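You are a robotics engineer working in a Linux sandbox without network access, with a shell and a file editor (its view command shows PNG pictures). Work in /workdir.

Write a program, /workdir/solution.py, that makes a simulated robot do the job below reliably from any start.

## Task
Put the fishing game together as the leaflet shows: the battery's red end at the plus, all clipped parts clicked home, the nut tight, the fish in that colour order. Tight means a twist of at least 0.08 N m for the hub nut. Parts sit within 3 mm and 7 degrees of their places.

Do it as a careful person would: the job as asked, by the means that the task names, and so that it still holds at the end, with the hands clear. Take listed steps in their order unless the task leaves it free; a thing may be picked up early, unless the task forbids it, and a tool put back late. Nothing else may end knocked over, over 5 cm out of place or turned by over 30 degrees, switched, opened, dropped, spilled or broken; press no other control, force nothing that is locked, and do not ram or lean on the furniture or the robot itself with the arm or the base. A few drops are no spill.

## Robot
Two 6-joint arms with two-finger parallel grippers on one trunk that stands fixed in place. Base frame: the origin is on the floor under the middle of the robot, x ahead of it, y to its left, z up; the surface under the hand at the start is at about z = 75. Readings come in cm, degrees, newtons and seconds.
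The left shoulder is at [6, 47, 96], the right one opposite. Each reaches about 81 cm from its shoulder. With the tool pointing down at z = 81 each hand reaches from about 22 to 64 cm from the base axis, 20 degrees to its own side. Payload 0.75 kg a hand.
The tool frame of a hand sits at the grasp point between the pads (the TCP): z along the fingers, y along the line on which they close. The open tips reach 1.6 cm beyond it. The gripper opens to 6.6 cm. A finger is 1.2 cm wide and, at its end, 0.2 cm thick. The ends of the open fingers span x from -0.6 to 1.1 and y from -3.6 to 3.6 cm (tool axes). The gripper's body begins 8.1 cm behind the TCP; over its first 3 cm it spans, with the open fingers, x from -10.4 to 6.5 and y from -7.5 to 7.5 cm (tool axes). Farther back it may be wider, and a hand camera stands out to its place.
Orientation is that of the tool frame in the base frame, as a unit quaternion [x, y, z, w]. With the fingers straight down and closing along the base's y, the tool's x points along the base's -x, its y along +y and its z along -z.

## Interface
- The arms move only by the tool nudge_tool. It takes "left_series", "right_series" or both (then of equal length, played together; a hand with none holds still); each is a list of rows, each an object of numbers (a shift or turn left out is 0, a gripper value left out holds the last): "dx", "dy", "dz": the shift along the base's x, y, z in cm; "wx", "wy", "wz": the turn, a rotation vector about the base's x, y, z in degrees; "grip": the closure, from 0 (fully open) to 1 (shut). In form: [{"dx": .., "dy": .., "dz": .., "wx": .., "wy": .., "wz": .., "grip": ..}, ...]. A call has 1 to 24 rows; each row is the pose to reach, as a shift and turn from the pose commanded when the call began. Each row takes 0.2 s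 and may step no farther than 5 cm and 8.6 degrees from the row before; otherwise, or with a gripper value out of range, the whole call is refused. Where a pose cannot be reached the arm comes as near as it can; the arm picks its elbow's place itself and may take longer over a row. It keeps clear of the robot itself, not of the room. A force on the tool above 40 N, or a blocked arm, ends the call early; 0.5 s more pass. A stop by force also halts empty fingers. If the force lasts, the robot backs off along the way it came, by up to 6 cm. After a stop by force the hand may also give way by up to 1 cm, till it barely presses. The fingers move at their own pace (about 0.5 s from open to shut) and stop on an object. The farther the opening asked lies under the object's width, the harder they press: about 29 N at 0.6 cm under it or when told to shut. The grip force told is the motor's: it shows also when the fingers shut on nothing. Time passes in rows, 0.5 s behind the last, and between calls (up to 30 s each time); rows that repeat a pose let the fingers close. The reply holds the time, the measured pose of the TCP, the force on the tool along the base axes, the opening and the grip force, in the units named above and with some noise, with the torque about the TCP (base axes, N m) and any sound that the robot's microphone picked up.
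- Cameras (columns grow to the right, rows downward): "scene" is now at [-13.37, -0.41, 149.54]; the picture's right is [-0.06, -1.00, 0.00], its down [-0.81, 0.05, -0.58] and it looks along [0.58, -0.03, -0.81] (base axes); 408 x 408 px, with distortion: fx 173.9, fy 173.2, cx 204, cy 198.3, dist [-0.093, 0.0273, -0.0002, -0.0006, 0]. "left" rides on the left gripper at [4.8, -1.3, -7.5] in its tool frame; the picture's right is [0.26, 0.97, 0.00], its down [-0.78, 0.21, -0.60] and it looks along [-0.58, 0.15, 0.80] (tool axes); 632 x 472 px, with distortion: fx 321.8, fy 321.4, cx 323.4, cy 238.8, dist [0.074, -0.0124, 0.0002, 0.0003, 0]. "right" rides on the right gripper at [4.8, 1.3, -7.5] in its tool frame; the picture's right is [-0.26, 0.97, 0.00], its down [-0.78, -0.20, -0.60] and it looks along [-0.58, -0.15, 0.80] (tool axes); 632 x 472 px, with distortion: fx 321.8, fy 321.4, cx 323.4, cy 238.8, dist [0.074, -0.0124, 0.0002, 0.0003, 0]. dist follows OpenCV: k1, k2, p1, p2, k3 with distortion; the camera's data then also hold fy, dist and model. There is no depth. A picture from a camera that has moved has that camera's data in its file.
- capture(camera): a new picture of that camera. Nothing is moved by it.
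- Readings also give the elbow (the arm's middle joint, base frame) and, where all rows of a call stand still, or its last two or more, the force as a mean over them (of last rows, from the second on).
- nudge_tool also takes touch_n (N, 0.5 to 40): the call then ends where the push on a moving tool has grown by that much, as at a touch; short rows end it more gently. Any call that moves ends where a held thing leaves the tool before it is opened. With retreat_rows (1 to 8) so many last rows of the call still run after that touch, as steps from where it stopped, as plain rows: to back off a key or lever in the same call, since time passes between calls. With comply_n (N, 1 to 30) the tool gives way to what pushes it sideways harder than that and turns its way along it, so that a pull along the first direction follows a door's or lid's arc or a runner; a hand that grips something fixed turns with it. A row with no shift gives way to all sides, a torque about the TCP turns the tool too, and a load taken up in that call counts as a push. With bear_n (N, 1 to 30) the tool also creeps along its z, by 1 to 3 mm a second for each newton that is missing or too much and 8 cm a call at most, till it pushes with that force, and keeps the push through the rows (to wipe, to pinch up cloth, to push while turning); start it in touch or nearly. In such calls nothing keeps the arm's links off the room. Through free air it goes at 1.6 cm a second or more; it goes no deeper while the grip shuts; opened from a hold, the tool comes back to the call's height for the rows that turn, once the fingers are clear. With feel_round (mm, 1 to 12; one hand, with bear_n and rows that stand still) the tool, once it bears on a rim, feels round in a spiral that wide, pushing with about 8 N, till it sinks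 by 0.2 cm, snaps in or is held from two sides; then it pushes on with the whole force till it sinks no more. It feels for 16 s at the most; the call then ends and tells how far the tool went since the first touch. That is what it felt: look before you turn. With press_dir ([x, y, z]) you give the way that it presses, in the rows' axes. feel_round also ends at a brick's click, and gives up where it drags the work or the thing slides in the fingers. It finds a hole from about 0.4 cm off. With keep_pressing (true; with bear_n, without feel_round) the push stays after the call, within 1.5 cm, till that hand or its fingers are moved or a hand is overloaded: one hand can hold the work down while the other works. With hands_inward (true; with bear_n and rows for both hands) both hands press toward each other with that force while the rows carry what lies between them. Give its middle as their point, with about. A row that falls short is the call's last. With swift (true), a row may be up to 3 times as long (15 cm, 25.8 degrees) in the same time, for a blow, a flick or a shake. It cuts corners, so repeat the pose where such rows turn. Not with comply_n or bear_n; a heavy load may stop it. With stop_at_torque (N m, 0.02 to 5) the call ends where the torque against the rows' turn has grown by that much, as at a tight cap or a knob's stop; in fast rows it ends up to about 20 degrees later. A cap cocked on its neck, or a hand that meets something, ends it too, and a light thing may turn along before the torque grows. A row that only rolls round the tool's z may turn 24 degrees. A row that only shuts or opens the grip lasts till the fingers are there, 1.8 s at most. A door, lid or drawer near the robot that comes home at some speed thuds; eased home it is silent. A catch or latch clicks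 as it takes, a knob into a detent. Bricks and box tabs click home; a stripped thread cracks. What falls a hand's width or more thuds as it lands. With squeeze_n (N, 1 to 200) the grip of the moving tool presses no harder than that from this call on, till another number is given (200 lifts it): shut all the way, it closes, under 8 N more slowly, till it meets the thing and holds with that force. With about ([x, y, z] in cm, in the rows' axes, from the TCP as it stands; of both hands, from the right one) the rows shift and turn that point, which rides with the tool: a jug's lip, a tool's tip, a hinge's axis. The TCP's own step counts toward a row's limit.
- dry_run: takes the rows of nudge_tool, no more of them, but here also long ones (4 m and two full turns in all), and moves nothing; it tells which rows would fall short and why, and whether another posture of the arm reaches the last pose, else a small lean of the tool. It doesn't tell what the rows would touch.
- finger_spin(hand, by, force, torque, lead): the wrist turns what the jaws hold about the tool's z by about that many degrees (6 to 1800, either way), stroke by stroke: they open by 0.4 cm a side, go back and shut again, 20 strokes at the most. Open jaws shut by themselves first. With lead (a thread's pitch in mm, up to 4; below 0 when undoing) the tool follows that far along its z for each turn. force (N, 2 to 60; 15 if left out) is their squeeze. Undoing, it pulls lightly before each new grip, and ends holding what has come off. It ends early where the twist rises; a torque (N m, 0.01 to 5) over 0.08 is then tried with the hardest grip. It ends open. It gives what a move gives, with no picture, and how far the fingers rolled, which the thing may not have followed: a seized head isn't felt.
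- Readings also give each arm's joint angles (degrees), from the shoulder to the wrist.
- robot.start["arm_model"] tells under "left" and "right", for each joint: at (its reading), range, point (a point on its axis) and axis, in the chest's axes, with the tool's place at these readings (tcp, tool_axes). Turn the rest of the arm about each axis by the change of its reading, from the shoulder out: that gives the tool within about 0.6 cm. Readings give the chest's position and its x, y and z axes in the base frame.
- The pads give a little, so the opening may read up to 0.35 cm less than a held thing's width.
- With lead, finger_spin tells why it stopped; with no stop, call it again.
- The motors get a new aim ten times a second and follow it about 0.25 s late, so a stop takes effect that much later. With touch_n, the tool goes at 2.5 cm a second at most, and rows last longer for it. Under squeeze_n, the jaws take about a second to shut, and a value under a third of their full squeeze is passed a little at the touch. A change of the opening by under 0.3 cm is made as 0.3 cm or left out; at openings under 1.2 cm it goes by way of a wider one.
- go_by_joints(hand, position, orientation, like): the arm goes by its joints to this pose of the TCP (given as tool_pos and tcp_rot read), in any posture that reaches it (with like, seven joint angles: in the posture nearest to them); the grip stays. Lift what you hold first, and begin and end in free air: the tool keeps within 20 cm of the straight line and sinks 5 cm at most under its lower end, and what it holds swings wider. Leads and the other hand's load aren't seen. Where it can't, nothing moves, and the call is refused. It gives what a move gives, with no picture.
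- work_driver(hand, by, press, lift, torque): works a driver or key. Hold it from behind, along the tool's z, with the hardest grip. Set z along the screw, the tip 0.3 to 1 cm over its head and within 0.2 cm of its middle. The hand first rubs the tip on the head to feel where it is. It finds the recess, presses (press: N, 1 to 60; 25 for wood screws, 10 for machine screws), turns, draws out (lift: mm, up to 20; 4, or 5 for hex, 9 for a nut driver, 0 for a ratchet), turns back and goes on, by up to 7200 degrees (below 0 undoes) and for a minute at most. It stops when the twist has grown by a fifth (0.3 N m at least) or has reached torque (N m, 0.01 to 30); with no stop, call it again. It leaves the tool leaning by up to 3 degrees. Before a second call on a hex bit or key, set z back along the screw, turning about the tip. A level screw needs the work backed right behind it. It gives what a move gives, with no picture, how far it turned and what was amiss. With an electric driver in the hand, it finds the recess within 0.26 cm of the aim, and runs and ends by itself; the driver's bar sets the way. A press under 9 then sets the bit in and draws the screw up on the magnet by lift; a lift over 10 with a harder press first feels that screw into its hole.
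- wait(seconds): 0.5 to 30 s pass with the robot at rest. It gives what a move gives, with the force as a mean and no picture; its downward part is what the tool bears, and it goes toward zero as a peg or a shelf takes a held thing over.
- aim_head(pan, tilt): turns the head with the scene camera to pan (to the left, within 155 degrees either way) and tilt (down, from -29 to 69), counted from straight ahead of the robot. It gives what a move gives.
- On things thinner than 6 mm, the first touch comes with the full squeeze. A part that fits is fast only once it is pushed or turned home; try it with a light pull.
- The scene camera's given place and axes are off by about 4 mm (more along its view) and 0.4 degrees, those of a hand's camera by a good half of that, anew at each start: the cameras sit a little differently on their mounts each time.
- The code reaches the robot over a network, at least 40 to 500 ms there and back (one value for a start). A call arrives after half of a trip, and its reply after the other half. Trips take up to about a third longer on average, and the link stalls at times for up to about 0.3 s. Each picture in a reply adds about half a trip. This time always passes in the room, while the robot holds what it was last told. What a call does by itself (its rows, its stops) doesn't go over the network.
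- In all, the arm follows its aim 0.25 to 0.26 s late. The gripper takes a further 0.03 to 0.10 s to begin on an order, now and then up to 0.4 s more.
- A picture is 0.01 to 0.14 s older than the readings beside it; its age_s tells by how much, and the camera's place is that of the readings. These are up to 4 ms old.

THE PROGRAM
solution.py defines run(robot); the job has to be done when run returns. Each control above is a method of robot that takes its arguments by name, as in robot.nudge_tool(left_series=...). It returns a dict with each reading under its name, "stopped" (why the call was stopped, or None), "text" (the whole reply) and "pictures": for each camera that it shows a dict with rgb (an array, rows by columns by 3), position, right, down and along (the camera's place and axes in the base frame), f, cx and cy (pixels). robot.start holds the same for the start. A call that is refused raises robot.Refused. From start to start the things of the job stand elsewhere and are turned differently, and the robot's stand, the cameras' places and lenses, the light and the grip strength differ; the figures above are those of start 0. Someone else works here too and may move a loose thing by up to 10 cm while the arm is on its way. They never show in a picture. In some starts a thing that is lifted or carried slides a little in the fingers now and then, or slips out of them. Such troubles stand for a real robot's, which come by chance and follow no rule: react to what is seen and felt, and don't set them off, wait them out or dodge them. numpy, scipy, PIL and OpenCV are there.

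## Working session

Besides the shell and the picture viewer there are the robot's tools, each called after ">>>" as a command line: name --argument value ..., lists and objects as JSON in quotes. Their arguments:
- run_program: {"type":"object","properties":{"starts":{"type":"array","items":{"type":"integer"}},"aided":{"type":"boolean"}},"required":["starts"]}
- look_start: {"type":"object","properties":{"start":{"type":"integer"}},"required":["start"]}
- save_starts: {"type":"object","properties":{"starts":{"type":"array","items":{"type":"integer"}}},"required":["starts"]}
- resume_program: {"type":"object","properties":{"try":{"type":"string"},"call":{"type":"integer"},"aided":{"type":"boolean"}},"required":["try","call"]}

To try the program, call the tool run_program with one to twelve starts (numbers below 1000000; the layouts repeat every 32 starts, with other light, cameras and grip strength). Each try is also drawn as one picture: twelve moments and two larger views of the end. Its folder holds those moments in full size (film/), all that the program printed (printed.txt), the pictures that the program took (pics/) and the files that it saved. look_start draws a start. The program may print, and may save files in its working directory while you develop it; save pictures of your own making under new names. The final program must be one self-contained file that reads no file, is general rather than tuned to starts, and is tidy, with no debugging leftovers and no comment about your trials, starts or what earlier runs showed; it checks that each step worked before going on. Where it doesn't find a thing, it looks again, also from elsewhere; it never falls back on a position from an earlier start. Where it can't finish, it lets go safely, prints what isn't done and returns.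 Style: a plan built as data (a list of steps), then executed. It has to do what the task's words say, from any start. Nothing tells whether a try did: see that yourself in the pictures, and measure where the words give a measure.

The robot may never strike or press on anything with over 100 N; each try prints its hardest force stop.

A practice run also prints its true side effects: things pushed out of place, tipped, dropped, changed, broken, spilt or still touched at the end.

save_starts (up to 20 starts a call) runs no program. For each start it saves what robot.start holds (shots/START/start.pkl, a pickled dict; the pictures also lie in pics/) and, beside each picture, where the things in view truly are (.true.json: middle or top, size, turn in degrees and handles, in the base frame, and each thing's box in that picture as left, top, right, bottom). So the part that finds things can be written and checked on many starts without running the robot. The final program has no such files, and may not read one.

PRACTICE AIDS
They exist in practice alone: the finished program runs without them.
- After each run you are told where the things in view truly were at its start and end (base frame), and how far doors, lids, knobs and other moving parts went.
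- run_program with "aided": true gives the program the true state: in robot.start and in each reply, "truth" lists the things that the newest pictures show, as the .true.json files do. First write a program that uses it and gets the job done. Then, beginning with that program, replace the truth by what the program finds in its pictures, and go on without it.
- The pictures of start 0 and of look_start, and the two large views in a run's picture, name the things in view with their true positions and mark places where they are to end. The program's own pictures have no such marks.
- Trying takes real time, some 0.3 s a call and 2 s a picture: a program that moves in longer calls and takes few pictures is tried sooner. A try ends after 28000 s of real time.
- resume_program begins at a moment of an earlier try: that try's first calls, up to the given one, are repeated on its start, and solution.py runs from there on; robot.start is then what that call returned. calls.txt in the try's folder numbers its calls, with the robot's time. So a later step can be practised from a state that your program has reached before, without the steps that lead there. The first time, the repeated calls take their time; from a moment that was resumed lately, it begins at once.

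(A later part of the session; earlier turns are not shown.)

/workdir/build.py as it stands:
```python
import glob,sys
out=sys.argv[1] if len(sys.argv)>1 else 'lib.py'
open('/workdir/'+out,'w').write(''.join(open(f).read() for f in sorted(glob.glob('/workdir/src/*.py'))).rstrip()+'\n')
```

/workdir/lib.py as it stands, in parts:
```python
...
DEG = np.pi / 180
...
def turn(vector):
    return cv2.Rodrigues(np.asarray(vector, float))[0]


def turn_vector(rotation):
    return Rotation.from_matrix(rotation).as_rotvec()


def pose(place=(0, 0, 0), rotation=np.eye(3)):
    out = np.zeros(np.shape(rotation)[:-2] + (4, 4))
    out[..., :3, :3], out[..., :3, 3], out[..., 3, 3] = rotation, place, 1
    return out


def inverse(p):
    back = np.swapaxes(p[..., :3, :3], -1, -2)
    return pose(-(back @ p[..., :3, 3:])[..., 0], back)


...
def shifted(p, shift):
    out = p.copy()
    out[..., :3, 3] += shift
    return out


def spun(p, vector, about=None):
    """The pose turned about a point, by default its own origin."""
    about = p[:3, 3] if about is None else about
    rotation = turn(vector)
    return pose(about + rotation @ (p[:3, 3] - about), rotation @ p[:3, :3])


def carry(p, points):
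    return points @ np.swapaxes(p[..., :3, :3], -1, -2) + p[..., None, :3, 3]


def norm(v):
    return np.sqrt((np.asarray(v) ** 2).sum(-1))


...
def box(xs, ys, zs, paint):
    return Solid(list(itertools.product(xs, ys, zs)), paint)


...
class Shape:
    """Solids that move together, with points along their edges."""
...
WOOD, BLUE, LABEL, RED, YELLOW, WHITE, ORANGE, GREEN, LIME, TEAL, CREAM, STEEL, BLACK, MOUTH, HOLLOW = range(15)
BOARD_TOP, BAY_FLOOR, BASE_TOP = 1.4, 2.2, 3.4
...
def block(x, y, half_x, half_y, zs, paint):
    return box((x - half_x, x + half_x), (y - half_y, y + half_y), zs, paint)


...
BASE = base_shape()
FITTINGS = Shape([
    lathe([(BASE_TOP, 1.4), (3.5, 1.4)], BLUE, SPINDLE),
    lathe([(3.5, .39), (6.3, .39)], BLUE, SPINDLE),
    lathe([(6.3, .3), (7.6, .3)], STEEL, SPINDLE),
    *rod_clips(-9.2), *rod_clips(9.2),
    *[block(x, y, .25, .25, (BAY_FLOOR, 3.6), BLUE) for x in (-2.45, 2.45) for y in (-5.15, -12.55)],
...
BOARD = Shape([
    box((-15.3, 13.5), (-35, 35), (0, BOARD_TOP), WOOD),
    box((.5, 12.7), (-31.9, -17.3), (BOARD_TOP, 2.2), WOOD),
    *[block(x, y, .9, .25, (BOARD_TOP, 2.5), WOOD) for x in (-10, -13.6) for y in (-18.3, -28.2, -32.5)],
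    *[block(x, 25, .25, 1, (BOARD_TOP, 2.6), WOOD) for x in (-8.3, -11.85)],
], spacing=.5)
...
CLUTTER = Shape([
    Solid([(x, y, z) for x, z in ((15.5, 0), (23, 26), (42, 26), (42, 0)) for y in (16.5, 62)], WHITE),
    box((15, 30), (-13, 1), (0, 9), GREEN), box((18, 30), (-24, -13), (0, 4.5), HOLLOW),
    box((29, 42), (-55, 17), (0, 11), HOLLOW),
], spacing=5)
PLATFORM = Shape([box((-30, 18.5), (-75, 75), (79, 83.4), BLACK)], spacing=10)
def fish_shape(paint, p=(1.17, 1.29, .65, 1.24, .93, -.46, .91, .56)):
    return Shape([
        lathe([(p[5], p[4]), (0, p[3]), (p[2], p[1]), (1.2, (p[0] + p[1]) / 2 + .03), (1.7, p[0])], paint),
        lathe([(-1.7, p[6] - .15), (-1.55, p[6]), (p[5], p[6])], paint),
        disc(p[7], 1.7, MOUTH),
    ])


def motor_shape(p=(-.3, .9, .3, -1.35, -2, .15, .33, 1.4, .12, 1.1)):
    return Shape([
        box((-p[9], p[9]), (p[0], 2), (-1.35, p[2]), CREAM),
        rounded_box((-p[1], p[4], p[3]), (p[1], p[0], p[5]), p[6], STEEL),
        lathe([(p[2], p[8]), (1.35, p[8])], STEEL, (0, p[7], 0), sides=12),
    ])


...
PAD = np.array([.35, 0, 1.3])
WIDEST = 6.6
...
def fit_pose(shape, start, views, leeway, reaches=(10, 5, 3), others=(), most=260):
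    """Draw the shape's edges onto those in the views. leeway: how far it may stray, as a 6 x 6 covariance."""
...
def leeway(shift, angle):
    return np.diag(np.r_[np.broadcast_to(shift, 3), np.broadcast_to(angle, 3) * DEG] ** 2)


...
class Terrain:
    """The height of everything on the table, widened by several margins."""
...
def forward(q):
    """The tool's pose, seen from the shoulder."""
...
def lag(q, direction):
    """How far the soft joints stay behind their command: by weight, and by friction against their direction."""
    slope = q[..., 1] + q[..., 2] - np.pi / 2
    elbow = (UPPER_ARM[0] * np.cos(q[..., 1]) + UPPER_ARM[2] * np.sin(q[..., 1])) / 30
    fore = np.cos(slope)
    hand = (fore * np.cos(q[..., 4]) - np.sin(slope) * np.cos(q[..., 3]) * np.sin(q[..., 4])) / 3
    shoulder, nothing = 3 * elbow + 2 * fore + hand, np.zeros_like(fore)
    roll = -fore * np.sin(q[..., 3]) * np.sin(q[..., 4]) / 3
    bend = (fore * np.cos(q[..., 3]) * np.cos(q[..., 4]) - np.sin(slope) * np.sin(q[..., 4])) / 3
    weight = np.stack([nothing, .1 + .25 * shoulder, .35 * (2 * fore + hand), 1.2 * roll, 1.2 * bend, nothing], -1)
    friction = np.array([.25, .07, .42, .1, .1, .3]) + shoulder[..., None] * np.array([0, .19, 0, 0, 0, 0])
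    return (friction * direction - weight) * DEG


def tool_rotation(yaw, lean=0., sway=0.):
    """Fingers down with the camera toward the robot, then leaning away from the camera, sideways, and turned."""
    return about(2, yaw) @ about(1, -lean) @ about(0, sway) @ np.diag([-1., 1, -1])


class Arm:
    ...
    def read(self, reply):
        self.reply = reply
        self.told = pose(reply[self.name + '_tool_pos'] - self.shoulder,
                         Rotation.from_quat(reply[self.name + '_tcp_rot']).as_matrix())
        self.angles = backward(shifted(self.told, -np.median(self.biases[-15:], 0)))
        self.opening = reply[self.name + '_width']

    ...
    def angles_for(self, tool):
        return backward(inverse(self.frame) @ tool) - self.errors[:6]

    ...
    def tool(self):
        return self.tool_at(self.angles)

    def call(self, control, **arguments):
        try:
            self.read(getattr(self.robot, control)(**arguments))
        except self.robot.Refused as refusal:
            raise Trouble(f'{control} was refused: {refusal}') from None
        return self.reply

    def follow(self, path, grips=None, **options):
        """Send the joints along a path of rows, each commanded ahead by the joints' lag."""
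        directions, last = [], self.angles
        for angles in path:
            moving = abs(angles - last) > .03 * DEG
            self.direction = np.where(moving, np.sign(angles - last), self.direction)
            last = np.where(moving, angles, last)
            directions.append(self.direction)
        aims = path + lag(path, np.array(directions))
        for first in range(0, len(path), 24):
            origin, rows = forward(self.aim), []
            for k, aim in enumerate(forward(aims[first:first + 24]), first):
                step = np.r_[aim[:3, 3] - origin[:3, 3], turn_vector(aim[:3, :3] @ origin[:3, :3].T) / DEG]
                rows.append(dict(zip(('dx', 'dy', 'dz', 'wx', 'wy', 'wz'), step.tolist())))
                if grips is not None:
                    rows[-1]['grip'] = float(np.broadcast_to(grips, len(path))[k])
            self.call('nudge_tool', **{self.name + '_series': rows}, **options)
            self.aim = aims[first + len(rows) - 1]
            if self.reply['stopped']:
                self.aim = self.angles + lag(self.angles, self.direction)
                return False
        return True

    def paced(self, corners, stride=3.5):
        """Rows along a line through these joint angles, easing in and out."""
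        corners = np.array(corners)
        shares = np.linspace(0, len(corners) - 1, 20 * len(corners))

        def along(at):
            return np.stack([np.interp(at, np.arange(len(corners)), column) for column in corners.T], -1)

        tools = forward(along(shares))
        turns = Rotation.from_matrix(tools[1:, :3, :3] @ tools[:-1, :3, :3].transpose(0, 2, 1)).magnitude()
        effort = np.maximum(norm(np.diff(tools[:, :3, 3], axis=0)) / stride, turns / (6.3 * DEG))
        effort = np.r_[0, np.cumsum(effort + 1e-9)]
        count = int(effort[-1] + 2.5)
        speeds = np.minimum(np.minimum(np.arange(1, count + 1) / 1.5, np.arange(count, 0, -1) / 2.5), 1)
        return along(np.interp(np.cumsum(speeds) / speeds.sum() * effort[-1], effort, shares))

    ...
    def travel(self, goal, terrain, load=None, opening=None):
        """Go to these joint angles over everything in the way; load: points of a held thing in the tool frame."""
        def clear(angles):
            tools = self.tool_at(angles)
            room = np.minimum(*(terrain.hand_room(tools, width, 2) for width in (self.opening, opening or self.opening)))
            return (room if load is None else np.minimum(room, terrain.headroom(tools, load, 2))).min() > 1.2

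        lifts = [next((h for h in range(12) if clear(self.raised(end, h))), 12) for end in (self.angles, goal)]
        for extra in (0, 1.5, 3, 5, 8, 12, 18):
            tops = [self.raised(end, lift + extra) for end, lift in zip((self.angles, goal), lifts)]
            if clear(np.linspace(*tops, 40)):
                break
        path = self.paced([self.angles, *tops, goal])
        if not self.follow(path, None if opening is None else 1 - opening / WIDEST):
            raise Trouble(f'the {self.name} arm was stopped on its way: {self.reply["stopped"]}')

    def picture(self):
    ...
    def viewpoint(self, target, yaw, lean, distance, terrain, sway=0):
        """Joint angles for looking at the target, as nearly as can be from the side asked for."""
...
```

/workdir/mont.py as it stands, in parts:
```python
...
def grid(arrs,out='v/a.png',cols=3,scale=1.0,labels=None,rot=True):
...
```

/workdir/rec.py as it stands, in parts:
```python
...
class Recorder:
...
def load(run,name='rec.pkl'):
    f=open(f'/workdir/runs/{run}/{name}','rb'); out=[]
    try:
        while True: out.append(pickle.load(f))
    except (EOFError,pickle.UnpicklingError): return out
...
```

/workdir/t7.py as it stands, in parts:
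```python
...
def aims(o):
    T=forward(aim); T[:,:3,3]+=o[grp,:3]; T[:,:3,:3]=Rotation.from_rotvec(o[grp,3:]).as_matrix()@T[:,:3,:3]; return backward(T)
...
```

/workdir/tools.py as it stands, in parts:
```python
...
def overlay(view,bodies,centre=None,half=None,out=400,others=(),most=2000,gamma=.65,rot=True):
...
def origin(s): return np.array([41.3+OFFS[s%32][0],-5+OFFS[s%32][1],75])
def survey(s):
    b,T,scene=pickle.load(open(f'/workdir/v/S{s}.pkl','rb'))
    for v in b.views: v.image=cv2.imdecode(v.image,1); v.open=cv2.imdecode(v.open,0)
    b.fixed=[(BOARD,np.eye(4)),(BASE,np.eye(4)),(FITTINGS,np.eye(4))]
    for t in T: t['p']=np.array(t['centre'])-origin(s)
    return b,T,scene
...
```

View /workdir/v/a.png

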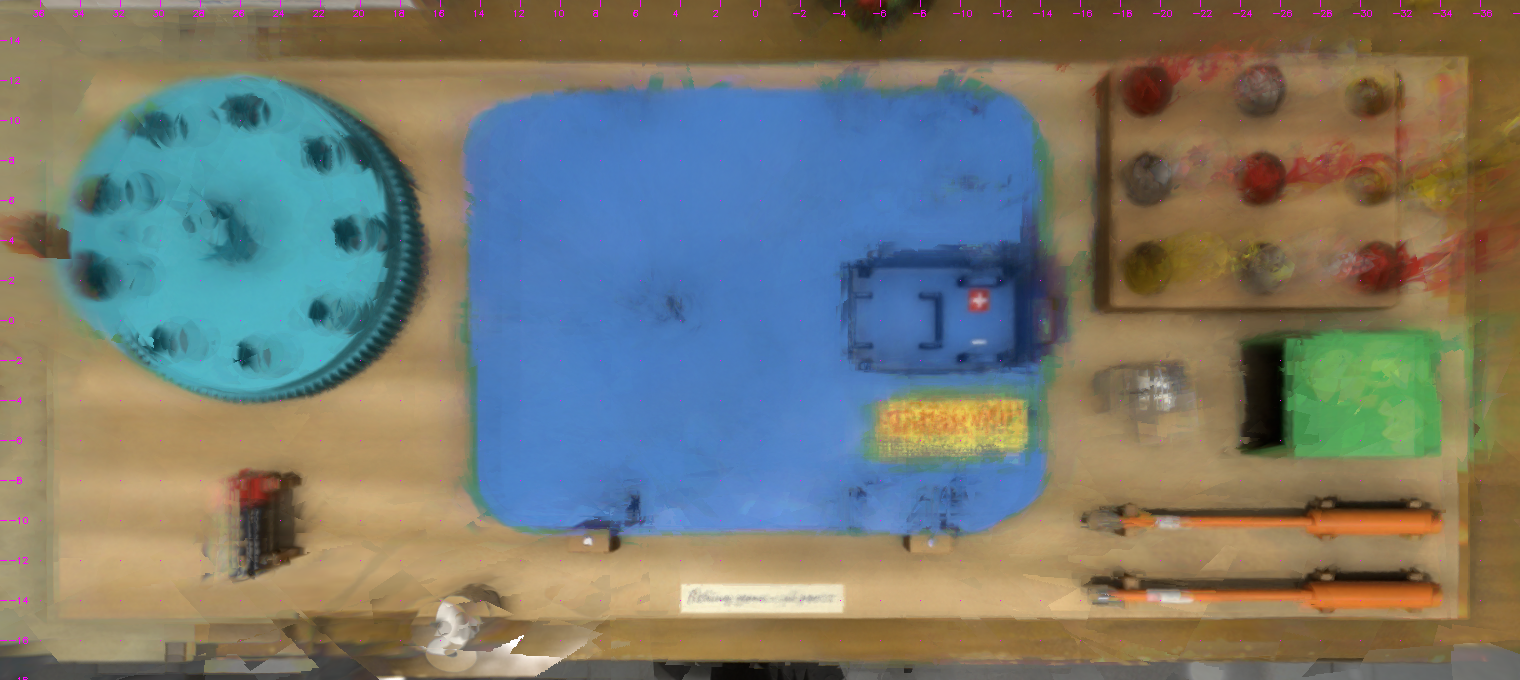

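```bash
cd /workdir && python3 - <<'EOF'
s=open('src/b_shapes.py').read()
s=s.replace("box((-15.3, 13.5), (-35, 35), (0, BOARD_TOP), WOOD),","box((-15.3, 13.7), (-35.5, 35.5), (0, BOARD_TOP), WOOD),\n    *[block(x, y, .55, 1, (BOARD_TOP, 2.4), WOOD) for x in (-11, 11) for y in (-8.5, 8.5)],\n    *[block(0, y, 1, .55, (BOARD_TOP, 2.4), WOOD) for y in (-14.1, 14.1)],")
open('src/b_shapes.py','w').write(s)
s=open('src/d_arm.py').read()
s=s.replace("""    weight = np.stack([nothing, .1 + .25 * shoulder, .35 * (2 * fore + hand), 1.2 * roll, 1.2 * bend, nothing], -1)
    friction = np.array([.25, .07, .42, .1, .1, .3]) + shoulder[..., None] * np.array([0, .19, 0, 0, 0, 0])
""","""    weight = np.stack([nothing, .47 + .232 * shoulder, .28 * (2 * fore + hand), 2 * roll, 1.35 * bend, nothing], -1)
    friction = np.array([.28, .06, .36, .09, .05, .33]) + shoulder[..., None] * np.array([0, .155, 0, 0, 0, 0])
""")
s=s.replace('''    def paced(self, corners''','''    def line(self, goal, step):
        """Rows straight to a tool pose."""
        start = self.tool
        shift, twist = goal[:3, 3] - start[:3, 3], turn_vector(goal[:3, :3] @ start[:3, :3].T)
        count = int(max(norm(shift) / step, norm(twist) / (5 * DEG)) + .99) or 1
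        return self.angles_for(np.array([shifted(spun(start, twist * k / count), shift * k / count)
                                         for k in range(1, count + 1)]))

    def glide(self, goal, step=1., opening=None, **options):
        return self.follow(self.line(goal, step), opening, **options)

    def rebase(self):
        """With nothing in touch, the joints tell where the command stands."""
        self.aim = self.angles + lag(self.angles, self.direction)

    def paced(self, corners''')
s=s.replace("def follow(self, path, grips=None, **options):","def follow(self, path, opening=None, **options):")
s=s.replace("""                if grips is not None:
                    rows[-1]['grip'] = float(np.broadcast_to(grips, len(path))[k])
""","""                if opening is not None:
                    rows[-1]['grip'] = float(np.clip(1 - opening / WIDEST, 0, 1))
""")
s=s.replace("for k, aim in enumerate(forward(aims[first:first + 24]), first):","for aim in forward(aims[first:first + 24]):")
s=s.replace("None if opening is None else 1 - opening / WIDEST","opening")
s=s.replace('''    def rebase(self):''','''    def grip(self, opening, **options):
        self.call('nudge_tool', **{self.name + '_series': [{'grip': float(np.clip(1 - opening / WIDEST, 0, 1))}]}, **options)

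    def rebase(self):''')
open('src/d_arm.py','w').write(s)
EOF
python3 build.py
cat > ex.py <<'EOF'
"""experiment helpers (development only)"""
import os,sys,pickle,time
os.environ['OPENBLAS_NUM_THREADS']='1'
import lib,rec,tools
from lib import *
from tools import overlay,grid,origin
LOG=None
def log(*a): print(*a,file=lib.LOG)
def begin(robot,s,state=None):
    lib.LOG=open('log.txt','w',buffering=1); robot=rec.Recorder(robot)
    if state is None: b,T,_=tools.survey(s)
    else: b,T=pickle.load(open(f'/workdir/runs/{state}','rb')); b.fixed=[(BOARD,np.eye(4)),(BASE,np.eye(4)),(FITTINGS,np.eye(4))]
    b.robot=robot; b.s=s; b.T=T; b.shots=[]
    for a in b.arms: a.robot=robot; a.read(robot.start)
    stand=b.arms[0].stand@pose(-b.arms[0].shoulder)
    b.ground=Terrain(b.fixed+[(CLUTTER,np.eye(4)),(PLATFORM,stand)])
    return b
def save(b,name):
    import copy
    c=copy.copy(b); c.robot=c.ground=c.fixed=c.shots=None; c.views=[]; c.arms=[copy.copy(a) for a in b.arms]
    for a in c.arms: a.robot=a.reply=None
    pickle.dump((c,b.T),open(name,'wb')); log('saved',name,'at call',b.robot.n)
def dump(b):
    V=[]
    for name,v,bodies in b.shots:
        import copy; v=copy.copy(v); v.arm=v.arm.name; V.append((name,v,[w for _,w in bodies]))
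    pickle.dump(V,open('shots.pkl','wb'))
    if b.shots: grid([overlay(v,bodies,bodies[0][1][:3,3],max(3,bodies[0][0].radius*1.3),300) for _,v,bodies in b.shots],'shots.png',5,labels=[n for n,_,_ in b.shots])
def tp(b,name,k=0): return [t for t in b.T if t['name']==name][k]['p']
def grip_pose(point,closing,approach):
    R=np.c_[np.cross(closing,approach),closing,approach]; return pose(point-R@PAD,R)
def err(arm,goal):
    T=arm.tool; return np.r_[carry(T,PAD[None])[0]-carry(goal,PAD[None])[0],turn_vector(T[:3,:3]@goal[:3,:3].T)/DEG].round(2)
def say(arm,tag,goal=None):
    r=arm.reply; txt=[l for l in r['text'].splitlines() if not l.startswith(('left_','right_','chest','head','time'))]
    log(tag,'' if goal is None else err(arm,goal),'F',r[arm.name+'_force'],'w',r[arm.name+'_width'],'g',r[arm.name+'_grasp_force'],r['stopped'] or '',' | '.join(txt)[:400])
def truth(b,name):
    r=b.robot.last; return [(np.round(np.array(t['centre'])-origin(b.s),2),t.get('yaw'),t.get('tilt')) for t in r.get('truth',[]) or [] if t['name']==name]
def snap(b,arm,name,shape,where,lee=leeway(.3,5),others=None,reaches=(12,6,3),tname=None):
    v=arm.picture(); f=fit_pose(shape,where,[v],lee,reaches,b.fixed if others is None else others)
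    log(' snap',name,'score',round(f.score,2),'d',(f.where[:3,3]-where[:3,3]).round(2),(turn_vector(f.where[:3,:3]@where[:3,:3].T)/DEG).round(1),'at',f.where[:3,3].round(2),truth(b,tname) if tname else '')
    b.shots.append((name,v,[(shape,f.where)])); return v,f
def settle(arm,goal,tol=.05,n=4):
    for k in range(n):
        arm.rebase(); e=err(arm,goal); log('  settle',e)
        if norm(e[:2])<tol and abs(e[2])<.15: break
        up=shifted(goal,Z*.5); arm.follow(arm.angles_for(np.array([up,up,shifted(goal,Z*.25),goal])))
def tall(b): return Terrain([(Shape([box((-18,28),(-55,50),(0,5),WOOD)],20),np.eye(4))],b.ground)
EOF
cat > solution.py <<'EOF'
import sys; sys.path.insert(0,'/workdir')
from ex import *
def run(robot):
    b=begin(robot,10); R,L=b.arms; ter=tall(b)
    try:
        # widths at several depths on a fish in the tray
        S=fish_shape(YELLOW); P=fit_pose(S,pose(tp(b,'yellow fish')),b.views,leeway(.1,[1,1,.01]),(5,3),b.fixed).where; log('fish',P[:3,3])
        for lean,z in ((0,1.2),(0,.65),(0,0),(30,.65)):
            T=pose(rotation=tool_rotation(0.,lean*DEG)); T=shifted(T,P[:3,3]+Z*z-T[:3,:3]@PAD)
            R.travel(R.angles_for(shifted(T,Z*4)),ter if R.tool[2,3]>15 else b.ground,opening=3.8); say(R,'hover',shifted(T,Z*4))
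            P=snap(b,R,'fish',S,P,leeway([.1,.1,.02],[1,1,.01]),tname='yellow fish')[1].where
            R.rebase(); R.glide(shifted(T,Z*1.5)); say(R,'near',shifted(T,Z*1.5)); R.rebase(); R.glide(T,.5); say(R,'at',T)
            R.grip(0); say(R,f'shut {lean} {z}',T); G=inverse(R.tool)@P
            snap(b,R,'held',S,R.tool@G)
            R.glide(shifted(T,Z*2)); say(R,'lifted',shifted(T,Z*2)); snap(b,R,'lifted',S,R.tool@G)
            settle(R,shifted(T,Z*1)); R.glide(T,.3); say(R,'down',T); R.grip(3.8); say(R,'open',T); R.glide(shifted(T,Z*4))
        # the motor from close by
        S=motor_shape(); P=pose(tp(b,'geared motor'),turn(Z*268*DEG))
        for yaw,lean in ((0,-30),(70,-15),(140,-10),(-70,-10),(-140,0),(0,20)):
            q=R.viewpoint(P[:3,3],yaw*DEG,lean*DEG,14,b.ground); R.travel(q,ter if yaw==0 and lean<0 else Terrain([(S,P)],b.ground),opening=6.6); snap(b,R,'motor',S,P)
    finally: dump(b)
EOF
```

```text
(no output)
```

>>> resume_program --try "013_start10" --call 57 --aided true

```text
start 10: the program ran to its end; ended at 218 s after 71 calls; force stops 0; side effects: none; picture: runs/014_start10/film.png
truly, at the start (base frame, cm): pond turntable middle [40.3, 20.5, 77.8], turned -90.0 degrees; red fish middle [42.9, -29.6, 78.1], turned -90.0 degrees; yellow fish middle [38.5, -24.0, 78.1], turned -90.0 degrees; white fish middle [47.3, -29.6, 78.1], turned -90.0 degrees; red fish middle [38.5, -35.2, 78.1], turned -90.0 degrees; yellow fish middle [42.9, -35.2, 78.1], turned -90.0 degrees; white fish middle [38.5, -29.6, 78.1], turned -90.0 degrees; red fish middle [47.3, -24.0, 78.1], turned -90.0 degrees; yellow fish middle [55.8, -37.2, 76.7], turned 167.0 degrees; white fish middle [42.9, -24.0, 78.1], turned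 -90.0 degrees; game battery middle [26.3, 20.0, 77.6], turned -90.0 degrees; geared motor middle [43.5, -43.8, 76.3], turned 178.0 degrees; drive cog middle [22.6, 27.7, 77.0], turned -131.0 degrees; motor housing middle [32.5, -34.0, 77.4], turned -90.0 degrees; hub nut middle [28.6, 12.6, 77.1], turned -124.0 degrees; fishing rod middle [26.3, -30.0, 77.5], turned -90.0 degrees
truly, at the end (base frame, cm): pond turntable middle [40.3, 20.5, 77.8], turned -90.0 degrees; red fish middle [42.9, -29.6, 78.1], turned -90.0 degrees; yellow fish middle [37.8, -24.2, 78.3], turned -88.0 degrees; white fish middle [47.3, -29.6, 78.1], turned -90.0 degrees; red fish middle [38.5, -35.2, 78.1], turned -90.0 degrees; yellow fish middle [42.9, -35.2, 78.1], turned -90.0 degrees; white fish middle [38.5, -29.6, 78.1], turned -90.0 degrees; red fish middle [47.3, -24.0, 78.1], turned -90.0 degrees; yellow fish middle [55.8, -37.2, 76.7], turned 167.0 degrees; white fish middle [42.9, -24.0, 78.1], turned -90.0 degrees; game battery middle [26.3, 20.0, 77.6], turned -90.0 degrees; geared motor middle [43.5, -43.8, 76.3], turned 178.0 degrees; drive cog middle [22.6, 27.7, 77.0], turned -131.0 degrees; motor housing middle [32.5, -34.0, 77.4], turned -90.0 degrees; hub nut middle [28.6, 12.6, 77.1], turned -124.0 degrees; fishing rod middle [26.3, -30.0, 77.5], turned -90.0 degrees
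```

```bash
cd /workdir && cat runs/014_start10/log.txt
```

```text
fish [  2.208 -19.006   3.244]
hover [ 0.02 -0.08 -0.02  0.06  0.08 -0.01] F [-0.1, -0.8, 2.7] w 3.81 g 0.0  right joints allow a turn about the tool's z of: [140.0, -200.0]
 snap fish score 0.73 d [0.01 0.03 0.  ] [ 0.2  0.1 -0. ] at [  2.22 -18.98   3.24] [(array([  2.2, -19. ,   3.1]), -90.0, 0), (array([  6.6, -30.2,   3.1]), -90.0, 0), (array([ 19.5, -32.2,   1.7]), 167.0, 180)]
near [ 0.1   0.01  0.06  0.16  0.07 -0.15] F [1.6, 0.8, 3.2] w 3.81 g 0.2  right joints allow a turn about the tool's z of: [140.0, -200.0]
at [-0.02  0.03  0.03 -0.07 -0.05 -0.17] F [3.0, 1.0, 2.4] w 3.81 g 0.0  right joints allow a turn about the tool's z of: [140.0, -200.0]
shut 0 1.2 [-0.    0.01  0.   -0.18 -0.17  0.06] F [2.8, 0.6, 6.5] w 2.46 g 30.5  right joints allow a turn about the tool's z of: [140.0, -200.0]
 snap held score 0.65 d [-0.    0.    0.02] [-0.6 -0.3 -0.4] at [  2.22 -18.98   3.26] 
lifted [-0.17  0.05 -0.07 -0.18  0.19  0.2 ] F [-0.6, 0.4, -4.3] w 2.46 g 30.4  right joints allow a turn about the tool's z of: [140.0, -200.0]
 snap lifted score 0.54 d [ 0.03 -0.    0.02] [-0.9 -1.4 -0.4] at [  2.07 -18.94   5.19] 
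  settle [-0.17  0.05  0.93 -0.18  0.19  0.2 ]
  settle [ 0.24 -0.11  0.16 -0.05 -0.51  0.19]
  settle [-0.14  0.1  -0.08  0.17 -0.04 -0.51]
  settle [ 0.    0.03 -0.02  0.05 -0.05  0.53]
down [-0.02 -0.03  0.03 -0.08  0.18 -0.05] F [0.3, 0.9, 3.9] w 2.46 g 30.2  right joints allow a turn about the tool's z of: [140.0, -200.0]
open [ 0.01 -0.13  0.01 -0.31  0.17 -0.05] F [-0.7, 0.1, 1.7] w 3.86 g 0.2  right joints allow a turn about the tool's z of: [140.0, -200.0]
hover [-0.08 -0.04  0.07 -0.06  0.19 -0.13] F [0.4, 0.5, 2.7] w 3.86 g 0.0  right joints allow a turn about the tool's z of: [140.0, -200.0]
 snap fish score 0.69 d [ 0.   -0.09  0.  ] [ 0.3  0.1 -0. ] at [  2.22 -19.07   3.25] [(array([  2.2, -19.1,   3.1]), -90.0, 0), (array([  6.6, -30.2,   3.1]), -90.0, 0), (array([ 19.5, -32.2,   1.7]), 167.0, 180)]
near [ 0.02 -0.   -0.06 -0.07  0.18 -0.16] F [0.7, 1.6, 2.6] w 3.86 g 0.1  right joints allow a turn about the tool's z of: [140.0, -200.0]
at [ 0.07  0.03 -0.02  0.03  0.06  0.29] F [0.6, 0.3, 3.7] w 3.86 g 0.1  right joints allow a turn about the tool's z of: [140.0, -200.0]
shut 0 0.65 [ 0.05  0.04 -0.06  0.14  0.06  0.29] F [3.4, 1.4, 5.6] w 2.43 g 29.4  right joints allow a turn about the tool's z of: [140.0, -200.0]
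 snap held score 0.64 d [ 0.02  0.17 -0.01] [-0.1 -0.4  0.1] at [  2.24 -18.9    3.24] 
lifted [ 0.1  -0.01 -0.18 -0.18 -0.05  0.31] F [0.1, -0.9, -4.8] w 2.43 g 29.9  right joints allow a turn about the tool's z of: [140.0, -200.0]
 snap lifted score 0.6 d [0.01 0.16 0.01] [-0.1 -0.4  0. ] at [  2.28 -18.96   5.15] 
  settle [ 0.1  -0.01  0.82 -0.18 -0.05  0.31]
  settle [-0.04  0.09  0.12  0.51 -0.26 -0.28]
  settle [ 0.05  0.01  0.05 -0.19  0.18  0.07]
  settle [ 0.    0.   -0.02  0.05 -0.16  0.18]
down [-0.07 -0.03  0.04 -0.08  0.06 -0.29] F [0.6, 0.7, 2.4] w 2.43 g 30.2  right joints allow a turn about the tool's z of: [140.0, -200.0]
open [-0.03  0.01 -0.03  0.04 -0.16 -0.29] F [1.1, 0.8, 2.0] w 3.83 g 0.1  right joints allow a turn about the tool's z of: [140.0, -200.0]
hover [-0.05  0.05  0.03  0.06  0.08 -0.02] F [0.9, 0.4, 4.0] w 3.83 g 0.1  right joints allow a turn about the tool's z of: [140.0, -200.0]
 snap fish score 0.68 d [-0.09  0.1  -0.  ] [-0.1 -0.1 -0. ] at [  2.13 -18.98   3.25] [(array([  2.1, -19. ,   3.1]), -90.0, 0), (array([  6.6, -30.2,   3.1]), -90.0, 0), (array([ 19.5, -32.2,   1.7]), 167.0, 180)]
near [-0.01 -0.11 -0.11 -0.3  -0.06  0.18] F [0.5, 1.1, 2.3] w 3.83 g 0.1  right joints allow a turn about the tool's z of: [140.0, -200.0]
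at [-0.08 -0.11  0.03 -0.22  0.51 -0.29] F [-0.7, -0.9, 3.2] w 3.83 g 0.0  right joints allow a turn about the tool's z of: [140.0, -200.0]
shut 0 0 [-0.08 -0.11  0.01 -0.22  0.51 -0.29] F [1.3, 1.5, 3.8] w 2.43 g 30.3  right joints allow a turn about the tool's z of: [140.0, -200.0]
 snap held score 0.58 d [ 0.04 -0.16  0.03] [ 2.2 -2.3 -0.3] at [  2.17 -19.13   3.28] 
lifted [ 0.02 -0.02 -0.13  0.04  0.07 -0.05] F [1.0, 0.2, -4.8] w 2.43 g 30.5  right joints allow a turn about the tool's z of: [140.0, -200.0]
 snap lifted score 0.57 d [ 0.08 -0.15  0.1 ] [ 2.4 -2.1 -0. ] at [  2.31 -19.04   5.2 ] 
  settle [ 0.02 -0.02  0.87  0.04  0.07 -0.05]
  settle [ 0.05  0.    0.19  0.15  0.06 -0.17]
  settle [ 0.   -0.13  0.06 -0.18 -0.17 -0.28]
  settle [-0.13  0.07 -0.16 -0.09  0.4   0.17]
down [ 0.19  0.06  0.78  0.16 -0.39 -0.06] F [-2.3, -2.4, 17.3] w 2.4 g 30.4  right joints allow a turn about the tool's z of: [140.0, -200.0]
open [ 0.06  0.16  0.11  0.37 -0.05 -0.06] F [1.8, 0.2, 3.1] w 3.81 g 0.0  right joints allow a turn about the tool's z of: [140.0, -200.0]
hover [ 0.06  0.05  0.04  0.13 -0.03 -0.2 ] F [5.1, 3.3, -3.2] w 3.81 g 0.2  right joints allow a turn about the tool's z of: [90.0, -260.0]
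 snap fish score 0.08 d [ 0.01 -0.05  0.  ] [ 0.5 -0.1  0. ] at [  2.14 -19.02   3.25] [(array([  1.5, -19.1,   3.2]), -87.0, 51), (array([  6.6, -30.2,   3.1]), -90.0, 0), (array([ 19.5, -32.2,   1.7]), 167.0, 180)]
near [ 0.01  0.04  0.05  0.38 -0.17  0.09] F [1.3, 0.9, 3.3] w 3.81 g 0.0  right joints allow a turn about the tool's z of: [80.0, -270.0]
at [-0.14 -0.16 -0.06 -0.2   0.13 -0.08] F [0.3, -0.8, 3.5] w 3.81 g 0.1  right joints allow a turn about the tool's z of: [70.0, -270.0]
shut 30 0.65 [-0.11 -0.2  -0.1  -0.4  -0.01  0.22] F [1.3, -0.2, 3.1] w 2.4 g 30.1  right joints allow a turn about the tool's z of: [70.0, -270.0]
 snap held score 0.11 d [-0.04  0.01 -0.06] [ 1.4  3.1 -0.1] at [  2.1  -19.01   3.19] 
lifted [ 0.01  0.03 -0.02 -0.14 -0.2   0.31] F [0.2, 0.8, -4.7] w 2.4 g 29.8  right joints allow a turn about the tool's z of: [80.0, -260.0]
 snap lifted score 0.13 d [ 0.15 -0.02 -0.07] [-2.6 -2.3 -0.2] at [  2.41 -18.81   5.26] 
  settle [ 0.01  0.03  0.98 -0.14 -0.2   0.31]
  settle [-0.08  0.01  0.   -0.02  0.29 -0.26]
  settle [ 0.01 -0.06 -0.02 -0.32 -0.06  0.02]
  settle [ 0.08  0.1   0.03  0.12 -0.02  0.13]
down [ 0.08 -0.1   0.12 -0.13 -0.34 -0.3 ] F [0.1, -1.2, 3.8] w 2.4 g 29.8  right joints allow a turn about the tool's z of: [70.0, -270.0]
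open [ 0.01  0.02  0.03  0.28 -0.11 -0.07] F [0.9, 0.2, 2.6] w 3.81 g 0.2  right joints allow a turn about the tool's z of: [70.0, -270.0]
 snap motor score 0.42 d [ 0.04 -0.04  0.29] [-3.3 -1.4  0.8] at [  7.24 -38.84   1.59] 
 snap motor score 0.61 d [ 0.   -0.05  0.22] [-0.4 -5.2  0.7] at [  7.2  -38.85   1.52] 
 snap motor score 0.31 d [ 0.06 -0.02  0.04] [-0.9  0.5  1.9] at [  7.26 -38.82   1.34] 
 snap motor score 0.47 d [ 0.02 -0.05  0.23] [-0.3 -0.2  1.2] at [  7.22 -38.85   1.53] 
 snap motor score 0.33 d [ 0.03 -0.02  0.07] [ 0.2 -0.2 -1.6] at [  7.23 -38.82   1.37] 
 snap motor score 0.33 d [ 0.09 -0.04  0.17] [-0.1 -1.2  1.2] at [  7.29 -38.84   1.47] 
```

View /workdir/runs/014_start10/shots.png

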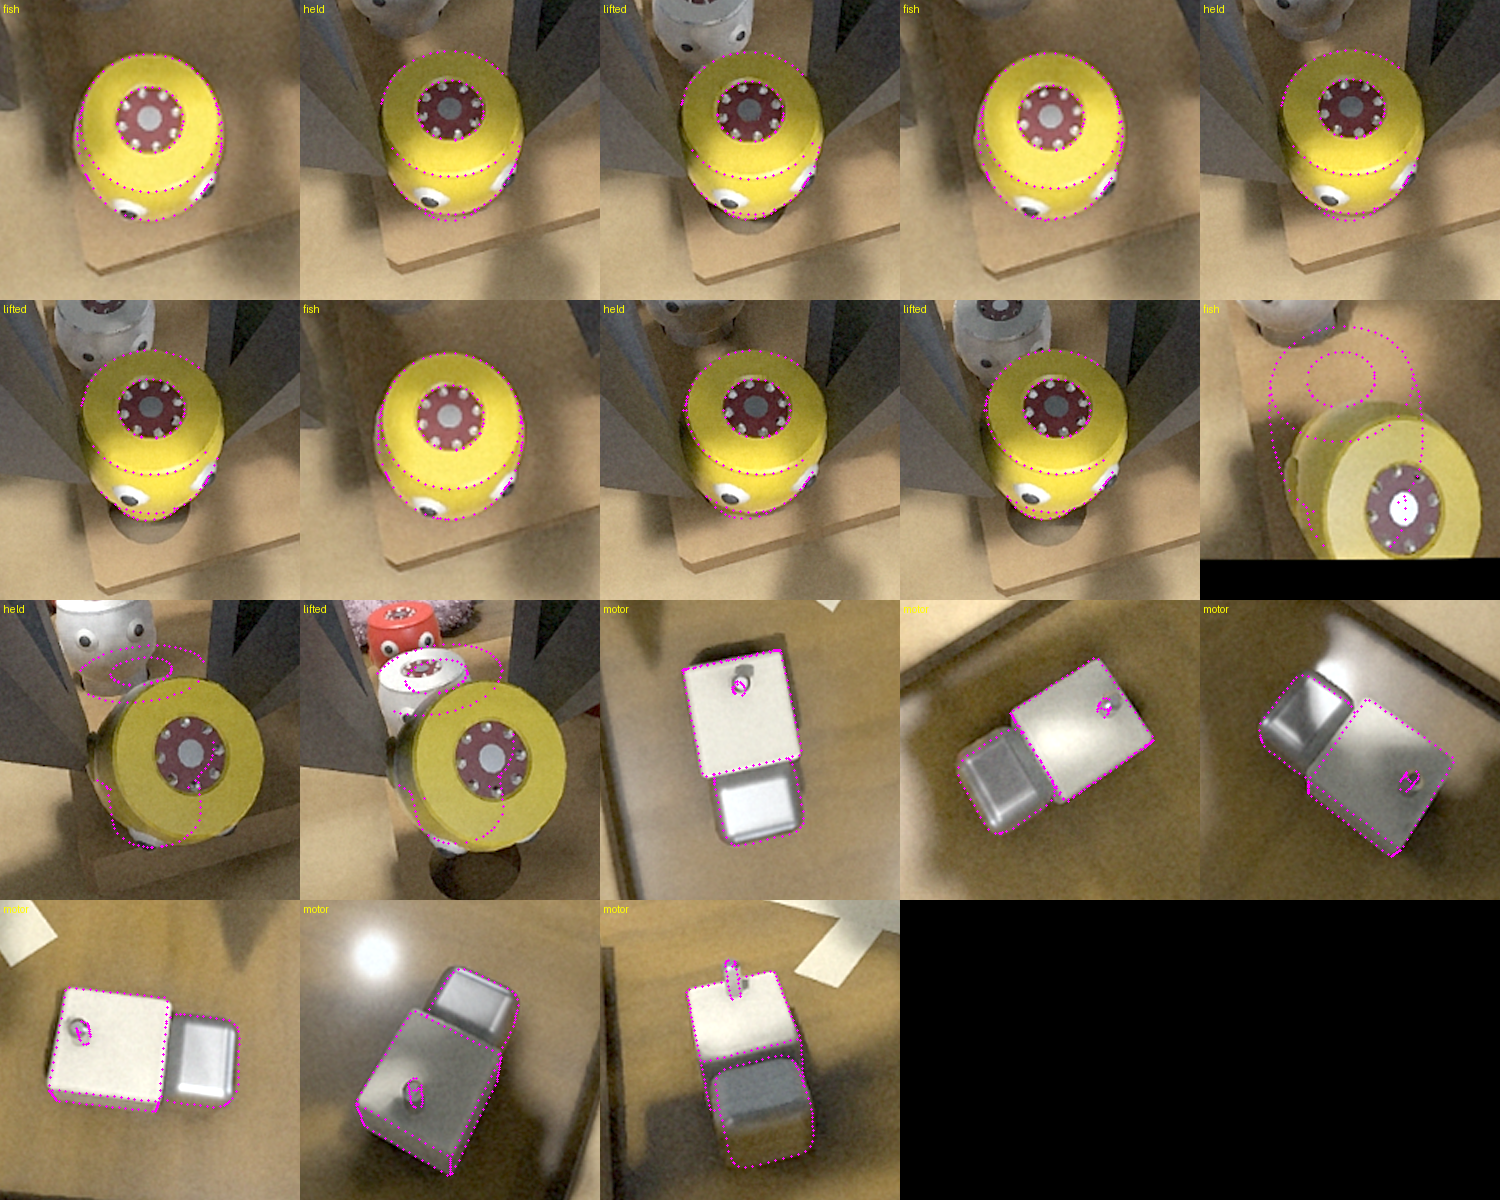

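```bash
cd /workdir && cat > solution.py <<'EOF'
import sys; sys.path.insert(0,'/workdir')
from ex import *
def run(robot):
    b=begin(robot,10); R,L=b.arms; ter=tall(b); rng=np.random.default_rng(0)
    def rows(*pts):
        R.call('nudge_tool',right_series=[dict(dx=float(p[0]),dy=float(p[1]),dz=float(p[2])) for p in pts])
    for place,lean,yaw in (((2,-19,12),0,0),((3,6,12),30,70)):
        T=pose(place,tool_rotation(yaw*DEG,lean*DEG)); R.travel(R.angles_for(T),ter); 
        log('same strokes',err(R,T))
        for k in range(4): rows((0,0,1),(0,0,1),(0,0,.5),(0,0,0)); log(' ',err(R,T),R.reply['right_joint angles'])
        for k in range(3): R.call('wait',seconds=1); log(' wait',err(R,T),R.reply['right_joint angles'])
        tot=np.zeros(3)
        for name,via in (('plain',np.array([0,0,1.])),('side',np.array([.4,-.6,1.]))):
            log(name,'steps of 0.05')
            for d in [(1,0,0)]*3+[(0,1,0)]*3+[(-1,0,0)]*3+[(0,-1,0)]*3:
                d=np.array(d)*.05; tot+=d; rows(via+d,via+d,Z*.6+d,Z*.3+d,d); log(' ',tot.round(2),err(R,T),(err(R,T)[:3]-tot).round(2))
        log('descent in steps')
        for k in range(5): rows((0,0,-.15),(0,0,-.3)); tot[2]-=.3; log(' ',(err(R,T)[:3]-tot).round(2))
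        R.rebase()
EOF
```

```text
(no output)
```

>>> resume_program --try "013_start10" --call 57

```text
start 10: the program ran to its end; ended at 240 s after 74 calls; force stops 0; side effects: none; picture: runs/015_start10/film.png
truly, at the start (base frame, cm): pond turntable middle [40.3, 20.5, 77.8], turned -90.0 degrees; red fish middle [42.9, -29.6, 78.1], turned -90.0 degrees; yellow fish middle [38.5, -24.0, 78.1], turned -90.0 degrees; white fish middle [47.3, -29.6, 78.1], turned -90.0 degrees; red fish middle [38.5, -35.2, 78.1], turned -90.0 degrees; yellow fish middle [42.9, -35.2, 78.1], turned -90.0 degrees; white fish middle [38.5, -29.6, 78.1], turned -90.0 degrees; red fish middle [47.3, -24.0, 78.1], turned -90.0 degrees; yellow fish middle [55.8, -37.2, 76.7], turned 167.0 degrees; white fish middle [42.9, -24.0, 78.1], turned -90.0 degrees; game battery middle [26.3, 20.0, 77.6], turned -90.0 degrees; geared motor middle [43.5, -43.8, 76.3], turned 178.0 degrees; drive cog middle [22.6, 27.7, 77.0], turned -131.0 degrees; motor housing middle [32.5, -34.0, 77.4], turned -90.0 degrees; hub nut middle [28.6, 12.6, 77.1], turned -124.0 degrees; fishing rod middle [26.3, -30.0, 77.5], turned -90.0 degrees
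truly, at the end (base frame, cm): pond turntable middle [40.3, 20.5, 77.8], turned -90.0 degrees; red fish middle [42.9, -29.6, 78.1], turned -90.0 degrees; yellow fish middle [38.5, -24.0, 78.1], turned -90.0 degrees; white fish middle [47.3, -29.6, 78.1], turned -90.0 degrees; red fish middle [38.5, -35.2, 78.1], turned -90.0 degrees; yellow fish middle [42.9, -35.2, 78.1], turned -90.0 degrees; white fish middle [38.5, -29.6, 78.1], turned -90.0 degrees; red fish middle [47.3, -24.0, 78.1], turned -90.0 degrees; white fish middle [42.9, -24.0, 78.1], turned -90.0 degrees; game battery middle [26.3, 20.0, 77.6], turned -90.0 degrees; geared motor middle [43.5, -43.8, 76.3], turned 178.0 degrees; drive cog middle [22.6, 27.7, 77.0], turned -131.0 degrees; motor housing middle [32.5, -34.0, 77.4], turned -90.0 degrees; hub nut middle [28.6, 12.6, 77.1], turned -124.0 degrees; fishing rod middle [26.3, -30.0, 77.5], turned -90.0 degrees; fishing rod middle [22.7, -30.0, 77.5], turned -90.0 degrees
```

```bash
cd /workdir && cat runs/015_start10/log.txt
```

```text
same strokes [ 0.05 -0.05  0.04  0.21 -0.24 -0.1 ]
  [ 0.01 -0.07 -0.01  0.09 -0.13 -0.22] [35.2, 17.0, 0.0, 105.4, -0.5, 58.5, 31.7]
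  [ 0.01 -0.09 -0.06  0.09 -0.01 -0.22] [35.2, 17.1, 0.0, 105.4, -0.5, 58.5, 31.7]
  [-0.01 -0.1  -0.06  0.09 -0.01 -0.22] [35.2, 17.1, 0.0, 105.4, -0.5, 58.6, 31.7]
  [ 0.04 -0.05 -0.05  0.2  -0.13 -0.22] [35.2, 17.1, 0.0, 105.4, -0.5, 58.4, 31.7]
 wait [ 0.02 -0.06 -0.08  0.2  -0.13 -0.22] [35.2, 17.1, 0.0, 105.4, -0.5, 58.4, 31.7]
 wait [-0.   -0.07 -0.11  0.09 -0.13 -0.22] [35.2, 17.1, 0.0, 105.5, -0.5, 58.4, 31.7]
 wait [-0.04 -0.04 -0.13  0.09 -0.01 -0.22] [35.2, 17.1, 0.0, 105.5, -0.5, 58.4, 31.7]
plain steps of 0.05
  [0.05 0.   0.  ] [-0.   -0.02 -0.02  0.09 -0.01 -0.22] [-0.05 -0.02 -0.02]
  [0.1 0.  0. ] [ 0.03 -0.   -0.07  0.09 -0.01 -0.22] [-0.07 -0.   -0.07]
  [0.15 0.   0.  ] [ 0.02 -0.   -0.07  0.09 -0.01 -0.22] [-0.13 -0.   -0.07]
  [0.15 0.05 0.  ] [ 0.01 -0.   -0.07  0.09 -0.01 -0.22] [-0.14 -0.05 -0.07]
  [0.15 0.1  0.  ] [ 0.04  0.03  0.02  0.08  0.1  -0.22] [-0.11 -0.07  0.02]
  [0.15 0.15 0.  ] [ 0.08  0.05  0.    0.09 -0.01 -0.22] [-0.07 -0.1   0.  ]
  [0.1  0.15 0.  ] [ 0.06  0.05  0.    0.09 -0.01 -0.22] [-0.04 -0.1   0.  ]
  [0.05 0.15 0.  ] [ 0.11  0.09  0.    0.21 -0.12 -0.22] [ 0.06 -0.06  0.  ]
  [0.   0.15 0.  ] [ 0.11  0.1  -0.02  0.21 -0.12 -0.22] [ 0.11 -0.05 -0.02]
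  [0.  0.1 0. ] [ 0.07  0.08  0.01  0.21 -0.12 -0.22] [ 0.07 -0.02  0.01]
  [0.   0.05 0.  ] [ 0.08  0.09  0.    0.21 -0.24 -0.22] [0.08 0.04 0.  ]
  [0. 0. 0.] [-0.01  0.05 -0.07  0.09 -0.12 -0.22] [-0.01  0.05 -0.07]
side steps of 0.05
  [0.05 0.   0.  ] [ 0.14 -0.1  -0.05  0.2  -0.13 -0.22] [ 0.09 -0.1  -0.05]
  [0.1 0.  0. ] [ 0.06 -0.18 -0.05 -0.03  0.1  -0.22] [-0.04 -0.18 -0.05]
  [0.15 0.   0.  ] [ 0.11 -0.29 -0.06 -0.04  0.2  -0.22] [-0.04 -0.29 -0.06]
  [0.15 0.05 0.  ] [ 0.   -0.25 -0.01 -0.16  0.32 -0.1 ] [-0.15 -0.3  -0.01]
  [0.15 0.1  0.  ] [ 0.12  0.   -0.05 -0.03  0.21 -0.1 ] [-0.03 -0.1  -0.05]
  [0.15 0.15 0.  ] [ 0.23  0.07  0.03  0.09 -0.01 -0.1 ] [ 0.08 -0.08  0.03]
  [0.1  0.15 0.  ] [ 0.1   0.01 -0.07 -0.03  0.1  -0.1 ] [-0.   -0.14 -0.07]
  [0.05 0.15 0.  ] [ 0.05  0.01 -0.07 -0.03  0.21 -0.1 ] [-0.   -0.14 -0.07]
  [0.   0.15 0.  ] [ 0.1  -0.06 -0.01 -0.03  0.1  -0.1 ] [ 0.1  -0.21 -0.01]
  [0.  0.1 0. ] [ 0.06 -0.03 -0.03 -0.03  0.1  -0.1 ] [ 0.06 -0.13 -0.03]
  [0.   0.05 0.  ] [ 0.09 -0.13 -0.1  -0.03  0.09 -0.1 ] [ 0.09 -0.18 -0.1 ]
  [0. 0. 0.] [ 0.05 -0.16 -0.11 -0.15  0.21 -0.1 ] [ 0.05 -0.16 -0.11]
descent in steps
  [ 0.1  -0.1  -0.01]
  [ 0.12 -0.08  0.12]
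  [ 0.15 -0.05  0.14]
  [ 0.1  -0.04  0.1 ]
  [ 0.11 -0.03  0.08]
same strokes [-0.04 -0.08 -0.18 -0.19 -0.17 -0.17]
  [ 0.14  0.21  0.2   0.26 -0.46  0.03] [52.2, 34.9, 0.0, 80.6, 13.6, 37.3, -30.9]
  [ 0.1   0.18  0.17  0.08 -0.45  0.11] [52.2, 34.9, 0.0, 80.6, 13.6, 37.4, -30.9]
  [ 0.11  0.24  0.22  0.1  -0.48  0.18] [52.2, 34.9, 0.0, 80.5, 13.6, 37.4, -31.0]
  [ 0.11  0.2   0.2   0.01 -0.54  0.16] [52.2, 34.9, 0.0, 80.5, 13.5, 37.4, -30.9]
 wait [ 0.1   0.22  0.18  0.01 -0.54  0.16] [52.3, 34.9, 0.0, 80.5, 13.5, 37.4, -30.9]
 wait [ 0.1   0.21  0.16  0.01 -0.54  0.16] [52.3, 35.0, 0.0, 80.5, 13.5, 37.4, -30.9]
 wait [ 0.09  0.22  0.14  0.01 -0.54  0.16] [52.3, 35.0, 0.0, 80.5, 13.5, 37.4, -31.0]
plain steps of 0.05
  [0.05 0.   0.  ] [ 0.09  0.32  0.25  0.08 -0.45  0.12] [0.04 0.32 0.25]
  [0.1 0.  0. ] [ 0.07  0.33  0.22  0.08 -0.45  0.12] [-0.03  0.33  0.22]
  [0.15 0.   0.  ] [ 0.13  0.42  0.35  0.23 -0.65  0.15] [-0.02  0.42  0.35]
  [0.15 0.05 0.  ] [ 0.16  0.45  0.3   0.24 -0.54  0.34] [0.01 0.4  0.3 ]
  [0.15 0.1  0.  ] [ 0.24  0.54  0.38  0.25 -0.68  0.22] [0.09 0.44 0.38]
  [0.15 0.15 0.  ] [ 0.13  0.46  0.25  0.1  -0.47  0.18] [-0.02  0.31  0.25]
  [0.1  0.15 0.  ] [ 0.16  0.47  0.24  0.14 -0.58  0.25] [0.06 0.32 0.24]
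  [0.05 0.15 0.  ] [ 0.14  0.48  0.23  0.1  -0.47  0.18] [0.09 0.33 0.23]
  [0.   0.15 0.  ] [ 0.12  0.42  0.14  0.01 -0.54  0.16] [0.12 0.27 0.14]
  [0.  0.1 0. ] [ 0.1   0.42  0.12  0.1  -0.47  0.18] [0.1  0.32 0.12]
  [0.   0.05 0.  ] [ 0.07  0.43  0.09  0.1  -0.47  0.18] [0.07 0.38 0.09]
  [0. 0. 0.] [ 0.06  0.42  0.08  0.1  -0.47  0.18] [0.06 0.42 0.08]
side steps of 0.05
  [0.05 0.   0.  ] [ 0.19  0.16 -0.07 -0.15 -0.39  0.27] [ 0.14  0.16 -0.07]
  [0.1 0.  0. ] [ 0.22  0.13 -0.07 -0.15 -0.39  0.27] [ 0.12  0.13 -0.07]
  [0.15 0.   0.  ] [ 0.22  0.12 -0.06 -0.18 -0.41  0.36] [ 0.07  0.12 -0.06]
  [0.15 0.05 0.  ] [ 0.26  0.08 -0.05 -0.15 -0.39  0.27] [ 0.11  0.03 -0.05]
  [0.15 0.1  0.  ] [ 0.21  0.09 -0.05 -0.33 -0.38  0.36] [ 0.06 -0.01 -0.05]
  [0.15 0.15 0.  ] [ 0.2   0.12 -0.02 -0.33 -0.38  0.36] [ 0.05 -0.03 -0.02]
  [0.1  0.15 0.  ] [ 0.17  0.2  -0.   -0.2  -0.56  0.32] [ 0.07  0.05 -0.  ]
  [0.05 0.15 0.  ] [ 0.16  0.23  0.01 -0.2  -0.55  0.32] [0.11 0.08 0.01]
  [0.   0.15 0.  ] [ 0.04  0.19 -0.03 -0.3  -0.36  0.27] [ 0.04  0.04 -0.03]
  [0.  0.1 0. ] [ 0.17  0.17 -0.   -0.17 -0.54  0.24] [ 0.17  0.07 -0.  ]
  [0.   0.05 0.  ] [ 0.16  0.18 -0.01 -0.09 -0.52  0.41] [ 0.16  0.13 -0.01]
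  [0. 0. 0.] [ 0.18  0.13 -0.02 -0.09 -0.48  0.26] [ 0.18  0.13 -0.02]
descent in steps
  [0.29 0.23 0.33]
  [0.3  0.29 0.43]
  [0.27 0.28 0.5 ]
  [0.23 0.28 0.47]
  [0.23 0.32 0.46]
```

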